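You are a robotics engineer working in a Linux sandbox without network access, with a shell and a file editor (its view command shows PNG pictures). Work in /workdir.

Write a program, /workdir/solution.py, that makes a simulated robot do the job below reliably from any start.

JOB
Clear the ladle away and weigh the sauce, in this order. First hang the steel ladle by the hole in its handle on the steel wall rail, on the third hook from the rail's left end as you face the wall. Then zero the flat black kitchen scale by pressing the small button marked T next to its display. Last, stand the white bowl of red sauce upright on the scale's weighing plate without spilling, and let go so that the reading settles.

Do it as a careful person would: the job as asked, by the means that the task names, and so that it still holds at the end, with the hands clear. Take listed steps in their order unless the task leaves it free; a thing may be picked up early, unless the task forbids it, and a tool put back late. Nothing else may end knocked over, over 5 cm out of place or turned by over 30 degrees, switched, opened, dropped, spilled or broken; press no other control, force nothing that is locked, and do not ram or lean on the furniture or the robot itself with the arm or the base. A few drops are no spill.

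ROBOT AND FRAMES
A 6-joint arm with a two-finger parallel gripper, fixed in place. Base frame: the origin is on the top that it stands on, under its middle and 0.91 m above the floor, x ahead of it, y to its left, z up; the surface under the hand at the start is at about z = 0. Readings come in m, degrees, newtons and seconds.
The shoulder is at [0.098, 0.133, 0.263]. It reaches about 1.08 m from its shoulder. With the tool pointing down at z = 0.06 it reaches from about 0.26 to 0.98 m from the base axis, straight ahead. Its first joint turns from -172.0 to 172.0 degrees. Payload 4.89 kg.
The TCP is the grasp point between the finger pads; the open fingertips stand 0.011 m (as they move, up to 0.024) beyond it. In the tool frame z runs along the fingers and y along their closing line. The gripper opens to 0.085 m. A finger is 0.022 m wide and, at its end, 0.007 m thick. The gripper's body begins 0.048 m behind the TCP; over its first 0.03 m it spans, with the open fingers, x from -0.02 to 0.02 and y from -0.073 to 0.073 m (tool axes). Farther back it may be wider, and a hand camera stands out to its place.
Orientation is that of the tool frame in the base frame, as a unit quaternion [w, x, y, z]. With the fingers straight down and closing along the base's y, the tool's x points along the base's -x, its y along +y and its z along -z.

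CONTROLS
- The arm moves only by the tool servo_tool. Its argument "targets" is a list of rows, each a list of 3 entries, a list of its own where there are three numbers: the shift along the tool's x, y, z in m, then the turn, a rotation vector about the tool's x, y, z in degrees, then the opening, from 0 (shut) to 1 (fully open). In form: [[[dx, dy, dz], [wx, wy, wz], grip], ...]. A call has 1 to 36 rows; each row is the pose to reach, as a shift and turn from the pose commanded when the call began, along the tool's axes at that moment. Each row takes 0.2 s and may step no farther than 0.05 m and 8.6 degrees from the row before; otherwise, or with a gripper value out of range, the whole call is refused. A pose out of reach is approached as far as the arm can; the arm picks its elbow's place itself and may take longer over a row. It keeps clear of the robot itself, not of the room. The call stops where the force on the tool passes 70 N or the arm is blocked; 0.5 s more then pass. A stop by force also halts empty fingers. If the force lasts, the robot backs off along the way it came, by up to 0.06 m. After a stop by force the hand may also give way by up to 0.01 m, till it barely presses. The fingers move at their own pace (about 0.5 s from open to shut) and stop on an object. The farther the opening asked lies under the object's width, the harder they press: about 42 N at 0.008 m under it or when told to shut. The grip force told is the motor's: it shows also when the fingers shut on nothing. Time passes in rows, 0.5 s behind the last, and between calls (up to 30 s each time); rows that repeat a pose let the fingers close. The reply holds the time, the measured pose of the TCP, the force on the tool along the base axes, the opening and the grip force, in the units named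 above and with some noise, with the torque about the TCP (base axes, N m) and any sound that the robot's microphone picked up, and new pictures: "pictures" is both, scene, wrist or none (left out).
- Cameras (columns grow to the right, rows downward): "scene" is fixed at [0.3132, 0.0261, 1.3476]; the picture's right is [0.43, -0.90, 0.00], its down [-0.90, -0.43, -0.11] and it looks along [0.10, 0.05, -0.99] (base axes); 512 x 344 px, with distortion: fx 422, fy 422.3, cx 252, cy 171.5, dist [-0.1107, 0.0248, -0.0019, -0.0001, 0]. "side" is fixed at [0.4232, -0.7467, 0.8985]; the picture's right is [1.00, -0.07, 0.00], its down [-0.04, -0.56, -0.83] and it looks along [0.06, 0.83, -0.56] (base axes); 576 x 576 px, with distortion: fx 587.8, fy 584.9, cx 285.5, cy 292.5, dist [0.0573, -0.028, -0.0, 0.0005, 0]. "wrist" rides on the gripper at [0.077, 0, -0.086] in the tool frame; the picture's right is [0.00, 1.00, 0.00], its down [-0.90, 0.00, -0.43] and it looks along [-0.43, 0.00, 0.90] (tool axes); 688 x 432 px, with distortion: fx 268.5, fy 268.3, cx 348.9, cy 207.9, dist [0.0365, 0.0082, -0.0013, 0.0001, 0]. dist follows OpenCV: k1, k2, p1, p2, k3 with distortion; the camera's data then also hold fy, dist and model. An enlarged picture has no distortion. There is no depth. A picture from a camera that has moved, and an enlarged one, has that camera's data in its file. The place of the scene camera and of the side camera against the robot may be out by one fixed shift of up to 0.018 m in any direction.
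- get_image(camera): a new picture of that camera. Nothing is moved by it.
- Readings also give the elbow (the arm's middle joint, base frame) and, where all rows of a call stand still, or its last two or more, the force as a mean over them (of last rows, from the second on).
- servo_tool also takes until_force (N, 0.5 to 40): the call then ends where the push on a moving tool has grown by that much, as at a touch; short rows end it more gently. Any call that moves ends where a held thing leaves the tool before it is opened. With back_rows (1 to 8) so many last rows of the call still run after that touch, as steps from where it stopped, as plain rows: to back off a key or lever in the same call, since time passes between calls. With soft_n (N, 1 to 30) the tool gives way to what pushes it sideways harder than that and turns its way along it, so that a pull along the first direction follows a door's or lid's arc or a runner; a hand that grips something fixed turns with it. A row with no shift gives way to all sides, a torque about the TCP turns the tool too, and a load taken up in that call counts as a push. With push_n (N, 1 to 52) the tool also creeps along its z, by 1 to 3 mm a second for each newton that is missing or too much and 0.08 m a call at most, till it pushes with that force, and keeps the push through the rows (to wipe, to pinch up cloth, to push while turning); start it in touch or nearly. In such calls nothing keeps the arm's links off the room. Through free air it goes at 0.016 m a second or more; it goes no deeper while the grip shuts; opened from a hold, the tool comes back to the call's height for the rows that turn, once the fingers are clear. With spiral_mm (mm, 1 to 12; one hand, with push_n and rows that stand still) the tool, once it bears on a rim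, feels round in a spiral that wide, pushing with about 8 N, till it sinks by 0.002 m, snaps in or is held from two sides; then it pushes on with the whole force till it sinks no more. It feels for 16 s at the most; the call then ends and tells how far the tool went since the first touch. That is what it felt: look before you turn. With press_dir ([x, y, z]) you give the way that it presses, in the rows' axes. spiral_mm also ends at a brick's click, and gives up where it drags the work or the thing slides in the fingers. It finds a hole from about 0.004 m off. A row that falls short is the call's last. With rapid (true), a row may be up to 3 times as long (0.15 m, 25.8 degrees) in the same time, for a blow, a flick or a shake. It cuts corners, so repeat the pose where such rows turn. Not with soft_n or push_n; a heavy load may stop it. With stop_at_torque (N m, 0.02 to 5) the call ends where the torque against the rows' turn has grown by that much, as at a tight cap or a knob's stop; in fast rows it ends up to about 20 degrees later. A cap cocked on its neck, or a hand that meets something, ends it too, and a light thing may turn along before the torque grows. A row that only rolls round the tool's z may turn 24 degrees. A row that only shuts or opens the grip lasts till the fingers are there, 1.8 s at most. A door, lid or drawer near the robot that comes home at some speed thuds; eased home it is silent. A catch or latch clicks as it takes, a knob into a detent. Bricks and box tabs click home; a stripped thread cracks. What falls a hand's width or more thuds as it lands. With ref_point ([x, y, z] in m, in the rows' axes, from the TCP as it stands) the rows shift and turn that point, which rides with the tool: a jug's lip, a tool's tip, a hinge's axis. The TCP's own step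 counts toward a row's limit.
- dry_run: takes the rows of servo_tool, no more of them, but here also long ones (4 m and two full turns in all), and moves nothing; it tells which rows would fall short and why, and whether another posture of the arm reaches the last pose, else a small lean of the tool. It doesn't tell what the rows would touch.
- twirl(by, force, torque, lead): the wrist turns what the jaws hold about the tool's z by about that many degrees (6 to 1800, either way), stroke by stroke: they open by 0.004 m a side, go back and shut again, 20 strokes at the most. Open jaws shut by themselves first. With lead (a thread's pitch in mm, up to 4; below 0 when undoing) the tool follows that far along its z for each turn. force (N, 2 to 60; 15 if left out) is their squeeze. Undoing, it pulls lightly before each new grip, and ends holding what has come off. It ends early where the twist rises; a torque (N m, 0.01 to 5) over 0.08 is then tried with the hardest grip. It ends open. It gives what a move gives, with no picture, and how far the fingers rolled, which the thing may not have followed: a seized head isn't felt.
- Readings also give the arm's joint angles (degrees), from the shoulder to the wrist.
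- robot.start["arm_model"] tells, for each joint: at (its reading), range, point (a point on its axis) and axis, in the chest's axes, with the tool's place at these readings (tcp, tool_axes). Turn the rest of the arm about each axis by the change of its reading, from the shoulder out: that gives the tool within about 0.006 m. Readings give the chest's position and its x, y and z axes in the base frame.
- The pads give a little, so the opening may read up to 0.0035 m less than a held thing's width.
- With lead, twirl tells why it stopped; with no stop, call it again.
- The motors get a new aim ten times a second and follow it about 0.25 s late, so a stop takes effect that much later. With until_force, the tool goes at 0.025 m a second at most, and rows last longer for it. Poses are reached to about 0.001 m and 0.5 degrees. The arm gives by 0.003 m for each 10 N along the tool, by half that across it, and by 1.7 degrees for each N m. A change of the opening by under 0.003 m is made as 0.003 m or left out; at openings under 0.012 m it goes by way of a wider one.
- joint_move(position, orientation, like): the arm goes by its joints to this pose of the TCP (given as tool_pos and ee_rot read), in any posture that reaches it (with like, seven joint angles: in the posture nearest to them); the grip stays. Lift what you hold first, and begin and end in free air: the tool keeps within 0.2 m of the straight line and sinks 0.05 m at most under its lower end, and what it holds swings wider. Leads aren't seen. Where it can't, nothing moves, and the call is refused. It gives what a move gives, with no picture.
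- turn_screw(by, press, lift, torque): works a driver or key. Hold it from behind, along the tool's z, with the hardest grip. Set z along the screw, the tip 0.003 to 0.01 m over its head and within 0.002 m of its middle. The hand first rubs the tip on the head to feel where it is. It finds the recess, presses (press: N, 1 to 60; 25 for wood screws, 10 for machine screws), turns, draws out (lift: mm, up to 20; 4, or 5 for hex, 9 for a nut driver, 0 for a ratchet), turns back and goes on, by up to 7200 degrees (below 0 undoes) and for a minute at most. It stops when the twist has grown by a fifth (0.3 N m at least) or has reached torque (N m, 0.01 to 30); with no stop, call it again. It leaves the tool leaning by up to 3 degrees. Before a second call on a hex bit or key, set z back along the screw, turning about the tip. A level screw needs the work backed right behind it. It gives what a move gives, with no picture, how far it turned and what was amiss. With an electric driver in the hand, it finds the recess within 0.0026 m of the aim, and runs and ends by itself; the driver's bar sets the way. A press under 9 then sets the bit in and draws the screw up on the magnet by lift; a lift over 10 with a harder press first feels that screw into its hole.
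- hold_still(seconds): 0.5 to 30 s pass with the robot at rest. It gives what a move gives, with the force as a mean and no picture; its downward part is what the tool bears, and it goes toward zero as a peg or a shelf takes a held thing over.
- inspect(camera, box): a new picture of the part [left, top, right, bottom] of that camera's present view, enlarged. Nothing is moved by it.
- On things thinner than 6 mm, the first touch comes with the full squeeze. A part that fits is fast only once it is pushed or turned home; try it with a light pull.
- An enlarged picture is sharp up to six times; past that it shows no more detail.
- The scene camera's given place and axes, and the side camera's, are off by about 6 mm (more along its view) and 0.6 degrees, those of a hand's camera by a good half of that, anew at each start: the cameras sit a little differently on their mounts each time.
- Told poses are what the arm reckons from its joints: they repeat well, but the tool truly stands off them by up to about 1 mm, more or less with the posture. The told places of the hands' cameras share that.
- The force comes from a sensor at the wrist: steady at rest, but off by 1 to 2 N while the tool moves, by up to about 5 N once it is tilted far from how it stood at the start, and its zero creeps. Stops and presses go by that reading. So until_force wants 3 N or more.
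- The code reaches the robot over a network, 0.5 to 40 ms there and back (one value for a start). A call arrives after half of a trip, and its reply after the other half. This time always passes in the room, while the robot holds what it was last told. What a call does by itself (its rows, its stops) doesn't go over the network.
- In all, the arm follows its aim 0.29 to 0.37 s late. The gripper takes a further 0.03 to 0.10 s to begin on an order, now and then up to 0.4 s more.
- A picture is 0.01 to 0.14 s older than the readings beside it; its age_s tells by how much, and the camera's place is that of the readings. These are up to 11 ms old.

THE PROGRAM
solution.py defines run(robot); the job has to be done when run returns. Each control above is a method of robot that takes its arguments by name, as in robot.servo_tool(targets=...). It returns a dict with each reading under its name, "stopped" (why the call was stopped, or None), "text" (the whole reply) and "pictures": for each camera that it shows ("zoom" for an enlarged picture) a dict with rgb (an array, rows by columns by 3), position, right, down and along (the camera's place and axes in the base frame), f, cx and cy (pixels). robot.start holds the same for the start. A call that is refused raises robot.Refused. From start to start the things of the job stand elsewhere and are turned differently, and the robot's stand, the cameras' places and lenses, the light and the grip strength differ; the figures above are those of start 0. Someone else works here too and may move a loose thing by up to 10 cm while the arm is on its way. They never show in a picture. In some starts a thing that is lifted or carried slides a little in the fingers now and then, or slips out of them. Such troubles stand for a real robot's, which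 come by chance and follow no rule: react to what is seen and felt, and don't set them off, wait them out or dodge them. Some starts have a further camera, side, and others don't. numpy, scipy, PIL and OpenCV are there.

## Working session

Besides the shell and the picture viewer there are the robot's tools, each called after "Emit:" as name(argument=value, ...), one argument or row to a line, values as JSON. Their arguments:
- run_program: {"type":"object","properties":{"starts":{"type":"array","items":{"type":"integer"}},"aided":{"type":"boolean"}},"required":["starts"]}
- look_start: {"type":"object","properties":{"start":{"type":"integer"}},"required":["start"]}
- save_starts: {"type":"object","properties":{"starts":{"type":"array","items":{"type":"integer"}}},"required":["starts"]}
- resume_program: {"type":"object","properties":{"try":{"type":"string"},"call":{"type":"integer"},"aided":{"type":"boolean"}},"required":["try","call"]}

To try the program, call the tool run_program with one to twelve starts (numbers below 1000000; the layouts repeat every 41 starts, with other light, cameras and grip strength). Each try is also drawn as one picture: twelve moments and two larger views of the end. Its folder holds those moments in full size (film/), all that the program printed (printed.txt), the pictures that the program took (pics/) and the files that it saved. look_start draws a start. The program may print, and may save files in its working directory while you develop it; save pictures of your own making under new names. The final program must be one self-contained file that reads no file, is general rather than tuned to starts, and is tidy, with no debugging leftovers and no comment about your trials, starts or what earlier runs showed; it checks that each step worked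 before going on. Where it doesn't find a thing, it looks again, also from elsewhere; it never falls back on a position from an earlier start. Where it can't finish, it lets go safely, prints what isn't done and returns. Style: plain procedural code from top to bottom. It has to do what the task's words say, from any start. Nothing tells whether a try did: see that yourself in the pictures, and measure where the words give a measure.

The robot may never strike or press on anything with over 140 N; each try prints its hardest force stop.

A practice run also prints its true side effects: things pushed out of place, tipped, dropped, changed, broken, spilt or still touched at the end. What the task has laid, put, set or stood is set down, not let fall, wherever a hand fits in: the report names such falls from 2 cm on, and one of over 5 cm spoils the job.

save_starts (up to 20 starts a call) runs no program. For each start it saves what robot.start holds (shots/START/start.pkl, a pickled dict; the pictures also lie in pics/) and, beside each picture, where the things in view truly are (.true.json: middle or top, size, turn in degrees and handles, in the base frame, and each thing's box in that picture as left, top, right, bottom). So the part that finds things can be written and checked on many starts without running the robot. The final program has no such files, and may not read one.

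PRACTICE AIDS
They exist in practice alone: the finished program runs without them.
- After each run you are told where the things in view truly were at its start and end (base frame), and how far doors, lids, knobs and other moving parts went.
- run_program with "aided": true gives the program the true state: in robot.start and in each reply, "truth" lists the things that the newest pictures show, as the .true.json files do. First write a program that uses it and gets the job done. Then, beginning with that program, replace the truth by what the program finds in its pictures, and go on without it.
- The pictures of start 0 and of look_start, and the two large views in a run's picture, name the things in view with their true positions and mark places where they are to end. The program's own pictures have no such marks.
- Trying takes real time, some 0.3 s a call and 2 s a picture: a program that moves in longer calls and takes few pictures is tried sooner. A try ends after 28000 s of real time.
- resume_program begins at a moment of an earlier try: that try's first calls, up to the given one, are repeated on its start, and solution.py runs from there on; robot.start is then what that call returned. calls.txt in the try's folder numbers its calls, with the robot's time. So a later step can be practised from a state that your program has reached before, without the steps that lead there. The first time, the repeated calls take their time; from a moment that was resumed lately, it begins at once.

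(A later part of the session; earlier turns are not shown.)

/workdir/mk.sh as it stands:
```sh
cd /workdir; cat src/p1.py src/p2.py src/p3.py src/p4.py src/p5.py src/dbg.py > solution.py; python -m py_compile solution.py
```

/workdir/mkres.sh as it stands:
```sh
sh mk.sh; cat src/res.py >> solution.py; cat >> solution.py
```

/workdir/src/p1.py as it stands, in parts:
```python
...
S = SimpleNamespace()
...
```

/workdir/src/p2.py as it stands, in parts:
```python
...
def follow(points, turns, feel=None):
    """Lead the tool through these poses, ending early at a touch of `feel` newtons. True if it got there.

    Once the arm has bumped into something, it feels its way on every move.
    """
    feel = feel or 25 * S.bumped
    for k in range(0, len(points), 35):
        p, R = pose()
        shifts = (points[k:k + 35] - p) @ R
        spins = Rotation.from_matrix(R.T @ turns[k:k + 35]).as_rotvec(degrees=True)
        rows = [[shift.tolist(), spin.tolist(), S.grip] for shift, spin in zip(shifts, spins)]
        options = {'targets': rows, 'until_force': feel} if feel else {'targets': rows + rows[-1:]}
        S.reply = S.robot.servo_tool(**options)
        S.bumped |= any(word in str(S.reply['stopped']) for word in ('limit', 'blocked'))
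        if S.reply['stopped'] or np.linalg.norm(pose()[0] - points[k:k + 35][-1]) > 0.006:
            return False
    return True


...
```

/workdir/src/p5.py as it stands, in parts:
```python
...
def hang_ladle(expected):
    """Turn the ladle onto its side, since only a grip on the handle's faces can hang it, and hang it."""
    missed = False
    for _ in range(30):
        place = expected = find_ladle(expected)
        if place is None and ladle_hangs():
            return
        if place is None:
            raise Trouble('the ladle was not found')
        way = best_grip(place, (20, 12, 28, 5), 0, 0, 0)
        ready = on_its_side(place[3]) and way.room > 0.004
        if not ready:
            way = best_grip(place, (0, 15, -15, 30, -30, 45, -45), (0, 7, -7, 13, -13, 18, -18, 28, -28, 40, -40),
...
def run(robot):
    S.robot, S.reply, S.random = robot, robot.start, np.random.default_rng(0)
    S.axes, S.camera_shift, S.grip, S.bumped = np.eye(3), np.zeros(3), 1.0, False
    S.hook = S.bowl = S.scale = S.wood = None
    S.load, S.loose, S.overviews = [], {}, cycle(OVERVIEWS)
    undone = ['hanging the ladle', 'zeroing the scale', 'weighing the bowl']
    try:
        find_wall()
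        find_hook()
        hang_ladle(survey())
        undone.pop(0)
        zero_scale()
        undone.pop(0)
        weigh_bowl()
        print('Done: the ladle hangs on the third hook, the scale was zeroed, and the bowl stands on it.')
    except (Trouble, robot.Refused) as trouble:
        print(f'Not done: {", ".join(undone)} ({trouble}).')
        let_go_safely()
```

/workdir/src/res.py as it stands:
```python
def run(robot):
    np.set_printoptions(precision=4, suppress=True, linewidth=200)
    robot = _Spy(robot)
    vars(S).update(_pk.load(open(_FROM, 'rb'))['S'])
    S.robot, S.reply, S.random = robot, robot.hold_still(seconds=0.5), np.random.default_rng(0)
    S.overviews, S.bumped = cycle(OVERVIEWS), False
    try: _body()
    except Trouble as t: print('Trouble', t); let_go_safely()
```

View /workdir/dev/a.png

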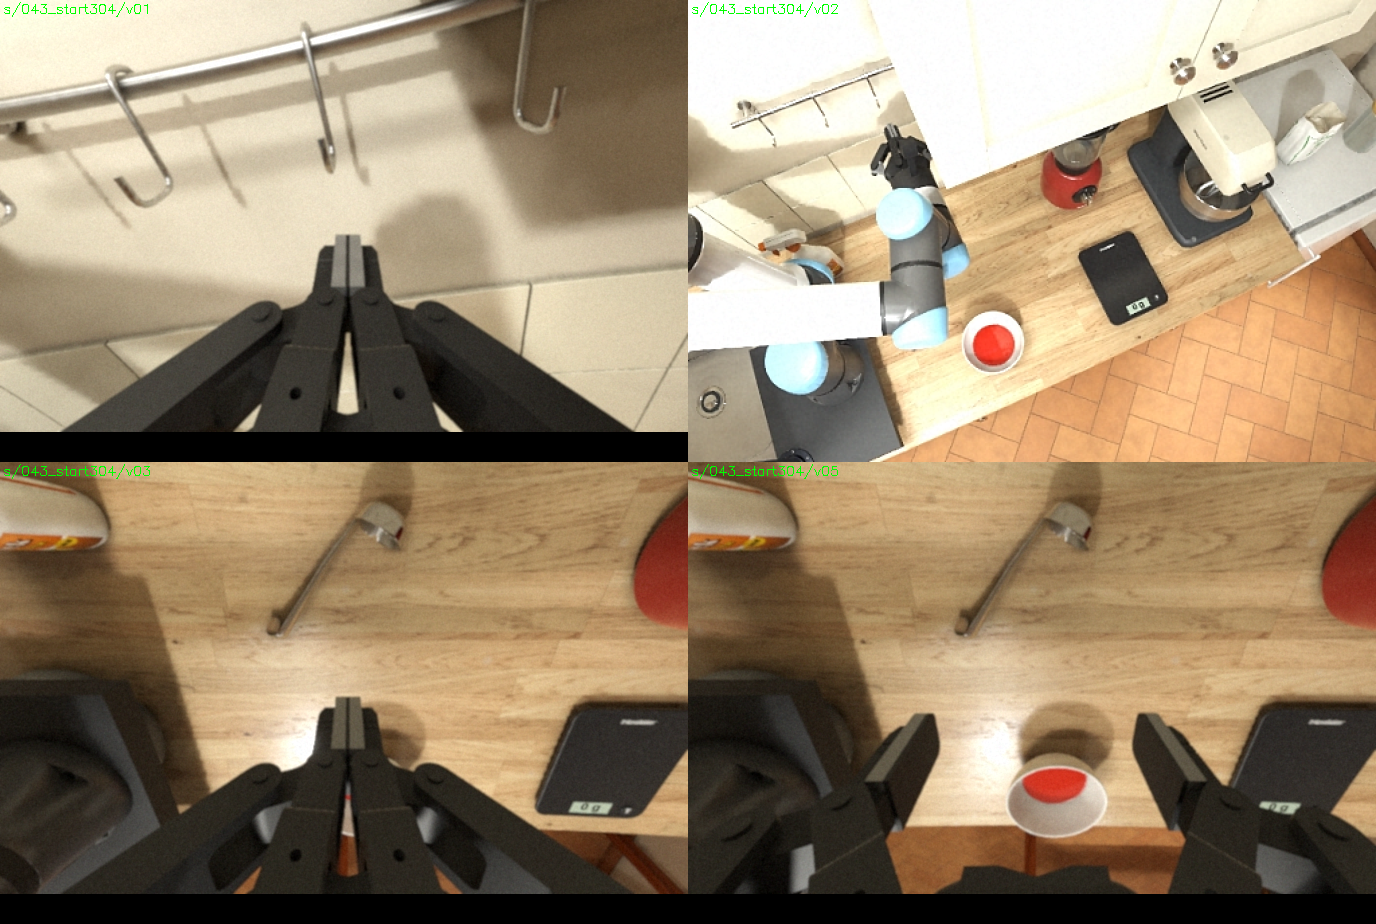

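```bash
cd /workdir && python - <<'E'
import re
s=open('src/p2.py').read()
s=s.replace('''    Once the arm has bumped into something, it feels its way on every move.
''','''    The arm feels its way on every move once it has bumped into something, or has lost
    its load without noticing it go, for that may be caught on the hand.
''')
s=s.replace('''        S.bumped |= any(word in str(S.reply['stopped']) for word in ('limit', 'blocked'))
''','''        S.wary |= any(word in str(S.reply['stopped']) for word in ('limit', 'blocked'))
        S.wary |= bool(S.load) and S.reply['width'] < 0.0015 and not S.reply['stopped']
''')
s=s.replace('S.bumped','S.wary')
open('src/p2.py','w').write(s)
s=open('src/p5.py').read().replace('S.bumped','S.wary').replace('for _ in range(30):\n        place = expected','for _ in range(40):\n        place = expected')
open('src/p5.py','w').write(s)
s=open('src/res.py').read().replace('S.bumped','S.wary'); open('src/res.py','w').write(s)
E
sh mk.sh; cat src/p3.py; sed -n 80,200p src/p4.py
```

```text
# ---------------------------------------------------------------- seeing

def project(view, points):
    """Pixels of points in the room; those behind the camera fall outside the picture."""
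    local = (points - view.position) @ view.axes
    xy = local[..., :2] / np.maximum(local[..., 2:], 1e-3)
    r2 = np.minimum(np.sum(xy ** 2, -1, keepdims=True), 4)
    return view.centre + view.focus * xy * (1 + view.bulge[0] * r2 + view.bulge[1] * r2 ** 2)


def sample(image, pixels):
    """The image's values at an array of pixels, and zero outside it."""
    flat = np.clip(pixels, -9, 9999).reshape(-1, pixels.shape[-2], 2).astype(np.float32)
    return cv2.remap(image, flat, None, cv2.INTER_LINEAR).reshape(pixels.shape[:-1] + image.shape[2:])


def gripper_mask(view):
    """The part of the picture that the hand itself covers."""
    w = S.reply['width'] / 2
    tip = FINGERTIP - 0.0135 * (2 * w / FULL_OPENING) ** 2
    parts = [(0.012, [(w - 0.001, tip), (w + 0.009, tip), (w + 0.015, tip - 0.045), (w - 0.001, tip - 0.045)]),
             (0.02, [(w + 0.002, tip - 0.05), (w + 0.027, tip - 0.05), (0.072, -0.075), (0.072, -0.09), (0.004, -0.09)]),
             (0.03, [(0, -0.056), (0.03, -0.056), (0.03, -0.09), (0, -0.09)])]
    p, R = pose()
    mask = np.zeros(view.rgb.shape[:2], np.uint8)
    for half, outline in parts:
        for side in (-1, 1):
            corners = np.array([(x, side * y, z) for x in (-half, half) for y, z in outline])
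            cv2.fillConvexPoly(mask, cv2.convexHull(np.int32(project(view, p + corners @ R.T))), 1)
    return cv2.dilate(mask, np.ones((9, 9))) > 0


def view_of(picture, hide_hand=True):
    """A wrist picture with its camera in the room's axes, and with its edges as doubled-angle vectors."""
    view = SimpleNamespace(rgb=picture['rgb'].astype(np.float32), focus=np.array([picture['f'], picture['fy']]),
                           centre=np.array([picture['cx'], picture['cy']]), bulge=picture['dist'][:2],
                           position=np.array(picture['position']) @ S.axes + pose()[1] @ S.camera_shift,
                           axes=S.axes.T @ np.column_stack([picture[k] for k in ('right', 'down', 'along')]))
    view.free = np.float32(~(gripper_mask(view) & hide_hand))
    level = np.log(cv2.GaussianBlur(view.rgb, (0, 0), 0.8) + 16)
    view.light, view.grey = level.mean(2), cv2.GaussianBlur(level[..., 2] - level[..., 0], (0, 0), 0.7)
    view.red = level[..., 0] - level[..., 1]
    both = np.dstack([view.light, 2.5 * view.grey])
    slope = cv2.Sobel(both, cv2.CV_32F, 1, 0, scale=1 / 8) + 1j * cv2.Sobel(both, cv2.CV_32F, 0, 1, scale=1 / 8)
    edge = np.sum(slope ** 2, 2)
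    edge = edge / np.sqrt(np.abs(edge) + 1e-9) / (np.sqrt(np.abs(edge)) + 0.05) * view.free
    edge = np.dstack([edge.real, edge.imag])
    view.edges = {blur: cv2.GaussianBlur(edge, (0, 0), blur) for blur in (0.7, 1.5, 3)}
    return view


def picture(hide_hand=True):
    return view_of(S.robot.get_image(camera='wrist')['pictures']['wrist'], hide_hand)


def counter_picture():
    """A picture with maps, from 0 to 1, of the ways in which its pixels differ from the counter's wood."""
    view = picture()
    pixels = project(view, counter_grid((0.2, S.wall - 0.6), (0.9, S.wall - 0.05), 0.01))
    pixels = pixels[sample(view.free, pixels) > 0.9][None]
    if S.wood is None:
        S.wood = [np.median(sample(tint, pixels)) for tint in (view.grey, view.red)]
    off = np.abs(view.grey - S.wood[0]) + np.abs(view.red - S.wood[1])
    view.not_wood = np.clip((off - 0.12) / 0.2, 0, 1) * view.free
    view.dull = view.not_wood * np.clip((np.percentile(sample(view.light, pixels), 70) - view.light) / 0.15 + 0.5, 0, 1)
    view.sauce = np.clip((view.red - S.wood[1] - 0.25) / 0.3, 0, 1) * view.free
    size = int(0.09 * view.focus[0] / view.position[2])
    greyer = cv2.morphologyEx(cv2.GaussianBlur(view.grey, (0, 0), 1), cv2.MORPH_TOPHAT, np.ones((size, size)))
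    view.steel = cv2.GaussianBlur(np.clip((greyer - 0.06) / 0.2, 0, 1) * view.free, (0, 0), size / 40)
    return view


def support(view, points, tangents, blur=0.7):
    """How well the picture's edges follow an outline at each of its points, from -1 to 1."""
    pixels = project(view, points)
    u, v = np.moveaxis(unit(project(view, points + 0.001 * tangents) - pixels), -1, 0)
    edge = sample(view.edges[blur], pixels)
    return edge[..., 0] * (v * v - u * u) - edge[..., 1] * 2 * u * v


def climb(score, start, spread, rounds=7, count=120):
    """The best parameters near start, and their score, by sampling ever closer round the best ones."""
    best = mean = np.array(start, float)
    scatter = np.diag(np.square(spread))
    for _ in range(rounds):
        tries = np.vstack([best, S.random.multivariate_normal(mean, scatter, count, method='eigh')])
        scores = score(tries)
        elite = tries[np.argsort(-scores)[:count // 10]]
        best, mean = elite[0], elite.mean(0)
        scatter = 0.25 * scatter + 0.75 * np.cov(elite.T)
    return best, scores.max()


def curve(corners, count):
    """Evenly spaced points and tangents along a line through the corners."""
    corners = np.array(corners, float)
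    run = np.append(0, np.cumsum(np.linalg.norm(np.diff(corners, axis=0), axis=1)))
    points = np.column_stack([np.interp(np.linspace(0, run[-1], count), run, c) for c in corners.T])
    return points, unit(np.gradient(points, axis=0))


def placed(outline, p, R):
    """An outline's points and tangents in the room, for rows of poses."""
    back = R.transpose(0, 2, 1)
    return outline[0] @ back + p[:, None], outline[1] @ back


def circle(radius, count, centre=0):
    degrees = np.arange(count) * 360 / count
    return centre + radius * heading(degrees), heading(degrees + 90)


def rectangle(left, front, right, back, count):
    """Points and tangents along a level rectangle's sides, short of its corners."""
    corners = np.array([(left, front, 0), (right, front, 0), (right, back, 0), (left, back, 0)])
    sides = [curve([0.9 * a + 0.1 * b, 0.1 * a + 0.9 * b], count) for a, b in zip(corners, np.roll(corners, -1, 0))]
    return [np.vstack(part) for part in zip(*sides)]


def counter_grid(low, high, step, height=0.0):
    """A level grid of points, with x along its rows."""
    x, y = np.meshgrid(np.arange(low[0], high[0], step), np.arange(low[1], high[1], step))
    return np.dstack([x, y, np.full_like(x, height)])


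def peaks(image, points, count, apart):
    """The grid points at the image's highest local maxima."""
    rows, columns = np.nonzero((image == cv2.dilate(image, np.ones((apart, apart)))) & (image > 0))
    order = np.argsort(-image[rows, columns])[:count]
    return points[rows[order], columns[order]]


def camera_shift_in(view):
    """How far the camera sits from its told place, in the tool's axes, from the edges of the open finger pads."""
    half, inner, seam, outer, tip, heel = 0.0102, 0.0425, 0.0445, 0.0495, 0.01, -0.0265
    lines = [((half, inner, tip), (half, outer, tip), 8), ((half, inner, tip), (-half, inner, tip), 12),
             ((-half, inner, tip), (-half, inner, heel), 16), ((-half, inner, heel), (-half, outer - 0.003, heel), 4),
             ((half, seam, tip), (half, seam, heel), 8), ((half, outer, tip), (half, outer, heel), 8)]
    edges = [curve(np.array([a, b]) * (1, side, 1), count) for a, b, count in lines for side in (-1, 1)]
    points, tangents = [np.vstack(part) for part in zip(*edges)]
    p, R = pose()

    def score(shifts, blur):
        return support(view, p + (points - shifts[:, None]) @ R.T, tangents @ R.T, blur).mean(1)

    grid = np.mgrid[-12:13:1.5, -12:13:1.5, -12:13:1.5].reshape(3, -1).T / 1000
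    return climb(lambda shifts: score(shifts, 0.7), grid[score(grid, 3).argmax()], [0.001] * 3)


# ---------------------------------------------------------------- the counter and the rail

COUNTER_DEPTH = 0.62
HOOK_PITCH = 0.1
# A hook's wire from its tip to the rail, and the rail, from the point where things hang.
HOOK_WIRE = curve(np.array([(0, -14, 16), (0, -14, 4), (0, -12.2, -0.2), (0, -8, -2), (0, 8, -2), (0, 12.2, -0.2),
                            (0, 14, 4), (0, 14, 46)]) / 1000, 24)
RAIL = np.array([0, 0.023, 0.052])


def wall_in(view):
    """The direction and distance of the wall, and how clear they are, from the wood's two long borders."""
    step, reach = 0.005, 220
    grid = counter_grid((-reach * step,) * 2, (reach * step,) * 2, step)
    pixels = project(view, grid)
    usable = cv2.erode(np.uint8((sample(view.free, pixels) > 0.9) & (sample(view.light, pixels) > 3.7)), np.ones((7, 7)))
    grey = cv2.GaussianBlur(sample(view.grey, pixels), (0, 0), 1.2)
    slope = (cv2.Sobel(grey, cv2.CV_32F, 1, 0) + 1j * cv2.Sobel(grey, cv2.CV_32F, 0, 1)) / 8
    strong = (usable > 0) & (np.abs(slope) > 0.017)
    directions = (np.round(np.angle(slope[strong], deg=True) * 2).astype(int) + np.arange(-24, 25)[:, None]) % 720
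    distances = np.round(np.sum(heading(directions / 2) * grid[strong], -1) / step).astype(int) + 2 * reach
    votes = np.zeros((720, 4 * reach))
    np.add.at(votes, (directions, distances), np.minimum(np.abs(slope[strong]) / 0.05, 1))
    votes = np.sqrt(cv2.GaussianBlur(votes, (0, 0), sigmaX=1.2, sigmaY=0.5))
    depth = round(COUNTER_DEPTH / step)
    both = votes[:, 2 * reach + 20:2 * reach + depth] + votes[:, 2 * reach + 20 - depth:2 * reach]
    direction, distance = np.unravel_index(both.argmax(), both.shape)
    return direction / 2, (distance + 20) * step, both.max()


def rod_support(view, points, tangents, radius, blur):
    """The support for both sides of a round rod, and whether each of its points is in sight."""
    across = radius * unit(np.cross(tangents, points - view.position))
    found = support(view, points + across, tangents, blur) + support(view, points - across, tangents, blur)
    return found / 2, sample(view.free, project(view, points))


def hook_support(view, places, blur):
    """For hooks at an array of places: the support for each, that for its piece of rail, and its share in sight."""
    wire, seen = rod_support(view, places[..., None, :] + HOOK_WIRE[0], HOOK_WIRE[1], 0.00175, blur)
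    rail, _ = rod_support(view, places[..., None, :] + RAIL + np.outer([-0.04, -0.02, 0.02, 0.04], X), X, 0.006, blur)
    return wire.mean(-1), rail.mean(-1), seen.mean(-1)


def row_match(view, places, offsets, blur):
    """How well a row of hooks, at these numbers of pitches from each place, explains the picture."""
    wire, rail, _ = hook_support(view, places[:, None] + np.outer(offsets, HOOK_PITCH * X), blur)
    return (0.8 * wire + 0.2 * rail).mean(1)


def third_hook_in(view):
    """The third hook from the rail's left end, or None if the picture does not show that end and the hooks."""
    offsets = np.arange(-2, 3)
    grid = np.mgrid[-0.05:0.05:0.004, -0.085:-0.03:0.01, -0.1:0.02:0.005].reshape(3, -1).T
    grid += [view.position[0], S.wall, view.position[2]]
    guesses = grid[np.argsort(-row_match(view, grid, offsets, 1.5))[:40:8]]
    place, _ = max([climb(lambda places: row_match(view, places, offsets, 0.7), guess, (0.003, 0.008, 0.004))
                    for guess in guesses], key=lambda fit: fit[1])
    row = place + np.outer(np.arange(-5, 6), HOOK_PITCH * X)
    wire, rail, seen = hook_support(view, row, 0.7)
    row, present = row[seen > 0.9], (wire + rail)[seen > 0.9] - 0.4
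    first = int(np.argmin(np.append(0, np.cumsum(present))))
    if not 1 <= first <= len(row) - 3 or present[first - 1] > -0.1 or present[first:first + 3].min() < 0.1:
        return None
    return row[first + 2]


# ---------------------------------------------------------------- the bowl and the scale

RIM_RADIUS, RIM_HEIGHT, SAUCE_RADIUS, SAUCE_HEIGHT = 0.0745, 0.067, 0.0525, 0.026
# The scale's parts, from the middle of its weighing plate.
SCALE_TOP = 0.018
SCALE_BODY, DISPLAY, BUTTON = (-0.084, -0.127, 0.084, 0.091), (-0.03, -0.117, 0.03, -0.093), np.array([0.055, -0.104, 0.003])


def bowl_match(view, feet, blur):
    """How well a bowl with its foot at each of these places explains the picture."""
    def colour(image, radius, height):
        return sample(image, project(view, feet[:, None] + circle(radius, 16, height * Z)[0])).mean(1)

    def edge(radius, height):
        points, tangents = circle(radius, 48, height * Z)
        return support(view, feet[:, None] + points, tangents, blur).mean(1)

    white = colour(view.not_wood, 0.068, RIM_HEIGHT) - colour(view.sauce, 0.068, RIM_HEIGHT)
    return (0.5 * edge(RIM_RADIUS, RIM_HEIGHT) + 0.2 * edge(SAUCE_RADIUS, SAUCE_HEIGHT)
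            + 0.3 * np.minimum(colour(view.sauce, 0.025, SAUCE_HEIGHT), white))


def fit_bowl(view, guess, height):
    """The place of the bowl's foot at this height, and how well it fits."""
    def score(blur):
        return lambda places: bowl_match(view, np.insert(places, 2, height, 1), blur)

    place, _ = climb(score(3), guess[:2], (0.008, 0.008), 3)
    place, match = climb(score(1.5), place, (0.002, 0.002), 3)
    return np.append(place, height), match


def bowl_in(view, low, high):
    """The best place between two corners for the bowl's foot, on the counter or the scale, and how well it fits."""
    grid = counter_grid(low, high, 0.008)
    rough = bowl_match(view, grid.reshape(-1, 3), 3).reshape(grid.shape[:2])
    foot, match = max([fit_bowl(view, guess, 0) for guess in peaks(rough, grid, 3, 5)],
                      key=lambda fit: fit[1], default=(np.zeros(3), 0))
    if S.scale is not None and flat_distance(foot[:2], S.scale[:2]) < 0.1:
        return fit_bowl(view, foot, SCALE_TOP)
    return foot, match


def scale_match(view, places, blur):
    """How well a scale at each row of x, y and heading explains the picture."""
    p, R = np.insert(places[:, :2], 2, SCALE_TOP, 1), turn(Z, places[:, 2])
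    parts = (rectangle(*SCALE_BODY, 12), 0.5), (rectangle(*DISPLAY, 6), 0.35), (circle(0.008, 12, BUTTON), 0.15)
    return sum(weight * support(view, *placed(outline, p, R), blur).mean(1) for outline, weight in parts)


def fit_scale(view, guess):
    guess, _ = climb(lambda places: scale_match(view, places, 3), guess, (0.008, 0.008, 5), 4)
    return climb(lambda places: scale_match(view, places, 0.7), guess, (0.002, 0.002, 1), 5)


def scale_in(view, low, high):
    """The best x, y and heading for the scale between two corners, and how well it fits."""
    grid = counter_grid(low, high, 0.01, SCALE_TOP)
    sides = np.vstack([rectangle(-0.07, -0.095, 0.07, 0.095, 5)[0], rectangle(-0.1, -0.125, 0.1, 0.125, 5)[0]])
    yaws = np.arange(0, 180, 15)
    rough = np.array([sample(view.dull, project(view, grid[:, :, None] + sides @ turn(Z, yaw).T))
                      @ np.repeat([1, -1], 20) for yaw in yaws])
    headed = np.dstack([grid[..., :2], yaws[rough.argmax(0)]])
    fits = [fit_scale(view, np.append((x, y) + 0.018 * heading(yaw + flip + 90)[:2], yaw + flip))
            for x, y, yaw in peaks(rough.max(0), headed, 3, 9) for flip in (0, -180)]
    return max(fits, key=lambda fit: fit[1], default=(None, 0))
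# ---------------------------------------------------------------- finding the ladle

def outline_match(view, p, R, blur):
    """How well the picture's edges follow the whole ladle, for rows of poses."""
    eye = np.einsum('ni,nij->nj', view.position - p, R)
    return (0.55 * support(view, *placed(strip_outline(eye, 34), p, R), blur).mean(1)
            + 0.45 * support(view, *placed(cup_outline(eye), p, R), blur).mean(1))


def open_counter(points):
    """How far points are from the counter's ends and from the things that stand on it."""
    things = [box for name, box in keep_out().items() if name in ('wall', 'blender', 'mixer', 'bowl', 'scale')]
    return np.min([box_distance(points, *box) for box in things]
                  + [stand_distance(points), points[..., 0] - 0.05, points[..., 1] - S.wall + COUNTER_DEPTH], 0)


def lying_match(view, places, blur):
    """How well a ladle at each of these places on the counter explains the picture."""
    p, R = lying(places)
    inside = np.vstack([strip_line(0, 16)[0], cup_ring(0.01, 0.014, np.arange(0, 360, 45))])
    inside = placed((inside, inside), p, R)[0]
    yaw, roll = places[:, 2:3], places[:, 3]
    around = np.hstack([inside[:, 2:13:2] + 0.028 * heading(yaw + 90), inside[:, 2:13:2] + 0.028 * heading(yaw - 90),
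                        inside[:, 16:].mean(1, keepdims=True) + 0.046 * heading(yaw + np.arange(-120, 121, 48))])
    colour = sample(view.steel, project(view, inside)).mean(1) - sample(view.dull, project(view, around)).mean(1)
    crowded = np.mean(open_counter(inside[:, 2::3] * (1, 1, 0.3)) < 0.004, 1)
    return 0.8 * outline_match(view, p, R, blur) + 0.2 * colour - 0.25 * crowded + 0.015 * (np.cos(np.radians(roll)) - 1)


def cup_spots(view):
    """Spots on the open counter where edges run in all directions, as they do round the cup and in its reflections."""
    grid = counter_grid(*counter_corners(), 0.003, 0.028)
    sight = (grid - view.position) / (0.028 - view.position[2])
    in_the_open = np.min([open_counter(grid + rise * sight) for rise in (-0.013, 0.032, 0.065)], 0) > 0.004
    edges = sample(view.edges[0.7], project(view, grid)) * in_the_open[..., None]
    busy = cv2.GaussianBlur(np.linalg.norm(edges, axis=2), (0, 0), 5) - np.linalg.norm(cv2.GaussianBlur(edges, (0, 0), 5), axis=2)
    return peaks(busy, grid, 10, 9)


def ladle_in(view, expected=None):
    """The ladle's x, y, heading and roll that fit the picture best, and how well they fit."""
    def score(blur):
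        return lambda places: lying_match(view, places, blur)

    rolls = 0, -45, 45, -90, 90, -130, 130, 180
    turned = combinations(0, 0, np.arange(0, 360, 3.0), rolls)
    turned[:, :2] = -(lying(turned)[1] @ (CUP + 0.008 * CUP_AXIS))[:, :2]
    guesses = []
    for cup in cup_spots(view):
        places = turned + [cup[0], cup[1], 0, 0]
        scores = lying_match(view, places, 3).reshape(-1, len(rolls))
        guesses.append((scores.max(), places.reshape(-1, len(rolls), 4)[scores.argmax(0), range(len(rolls))]))
    guesses = [place for _, places in sorted(guesses, key=lambda guess: -guess[0])[:4] for place in places]
    guesses += [] if expected is None else [np.append(expected[:3], roll) for roll in rolls]
    rough = sorted([climb(score(3), guess, (0.01, 0.01, 4, 8), 4) for guess in guesses], key=lambda fit: -fit[1])
    fine = [climb(score(0.7), place, (0.003, 0.003, 1.5, 8)) for place, _ in rough[:10]]
    place, match = max(fine, key=lambda fit: fit[1], default=(np.zeros(4), 0))
    return np.append(place[:2], (place[2:] + 180) % 360 - 180), match


def without_hook_tip(view):
    """A copy of the view that ignores the hook's tip, which may stand in front of the curl."""
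    tip = S.hook + HOOK_WIRE[0][:7]
    width = int(0.006 * view.focus[0] / np.linalg.norm(tip[0] - view.position)) + 4
    keep = cv2.polylines(np.ones_like(view.free), [np.int32(project(view, tip))], False, 0, width)
    edges = {blur: edge * keep[..., None] for blur, edge in view.edges.items()}
    return SimpleNamespace(**{**vars(view), 'free': view.free * keep, 'edges': edges})


def curl_in(view, side):
    """The grip, as `held` takes it, that fits the curl in the picture best, and how well it fits."""
    tool, axes = pose()
    view = without_hook_tip(view)
    dark = np.clip(cv2.morphologyEx(view.light, cv2.MORPH_BLACKHAT, np.ones((9, 9))) / 0.4, 0, 1) * view.free
    near, middle = strip_line(side, 40, slice(15)), strip_line(0, 150)

    def score(grips, blur):
        p, R = held(grips, side)
        strip = placed(middle, p, R)[0]
        _, across, depth = strip[np.arange(len(p)), np.abs(strip[..., 0]).argmin(1)].T
        unlikely = (across / 0.012) ** 2 + ((depth - 0.012) / 0.05) ** 2 + ((grips[:, 4] - 11) / 25) ** 2
        p, R = tool + p @ axes.T, axes @ R
        eye = np.einsum('ni,nij->nj', view.position - p, R)
        edge = placed(near, p, R)
        return (0.35 * support(view, *edge, max(blur, 1.5)).mean(1)
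                + 0.35 * sample(cv2.GaussianBlur(dark, (0, 0), blur), project(view, edge[0])).mean(1)
                + 0.3 * support(view, *placed(strip_outline(eye, 24, slice(15)), p, R), blur).mean(1) - unlikely)

    grid = np.mgrid[0.025:0.08:0.0015, 0:1, -0.03:0.035:0.004, -25:56:10, 11:12].reshape(5, -1).T
    grid[:, 1] = 0.012 * side
    guesses = grid[np.argsort(-score(grid, 3))[:15:3]]
    return max([climb(lambda grips: score(grips, 0.7), guess, (0.002, 0.001, 0.003, 6, 2), 10) for guess in guesses],
               key=lambda fit: fit[1])


def hook_near(view, guess):
    """The hook's place from close by, fitted together with its neighbours, and how well it fits."""
    guess, _ = climb(lambda places: row_match(view, places, (-1, 0, 1), 3), guess, [0.003] * 3, 4)
    return climb(lambda places: row_match(view, places, (-1, 0, 1), 1.5), guess, [0.001] * 3, 5)


def hanging_match(view, hook):
    """How well a ladle that hangs from this hook, either way round, explains the picture."""
    def score(swings, blur):
        R = turn(Z, swings[:, 0]) @ turn(X, swings[:, 1]) @ turn(Y, 90 + swings[:, 2])
        return outline_match(view, hook + swings[:, 3:] - R @ CURL, R, blur)

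    fits = []
    for facing in (0, 180):
        swing, _ = climb(lambda swings: score(swings, 3), (facing, 0, 5, 0, 0, 0.002), (10, 4, 4, 0.001, 0.001, 0.001))
        fits.append(climb(lambda swings: score(swings, 0.7), swing, (4, 1, 1, 0.001, 0.001, 0.001)))
    return max(fits, key=lambda fit: fit[1])
```

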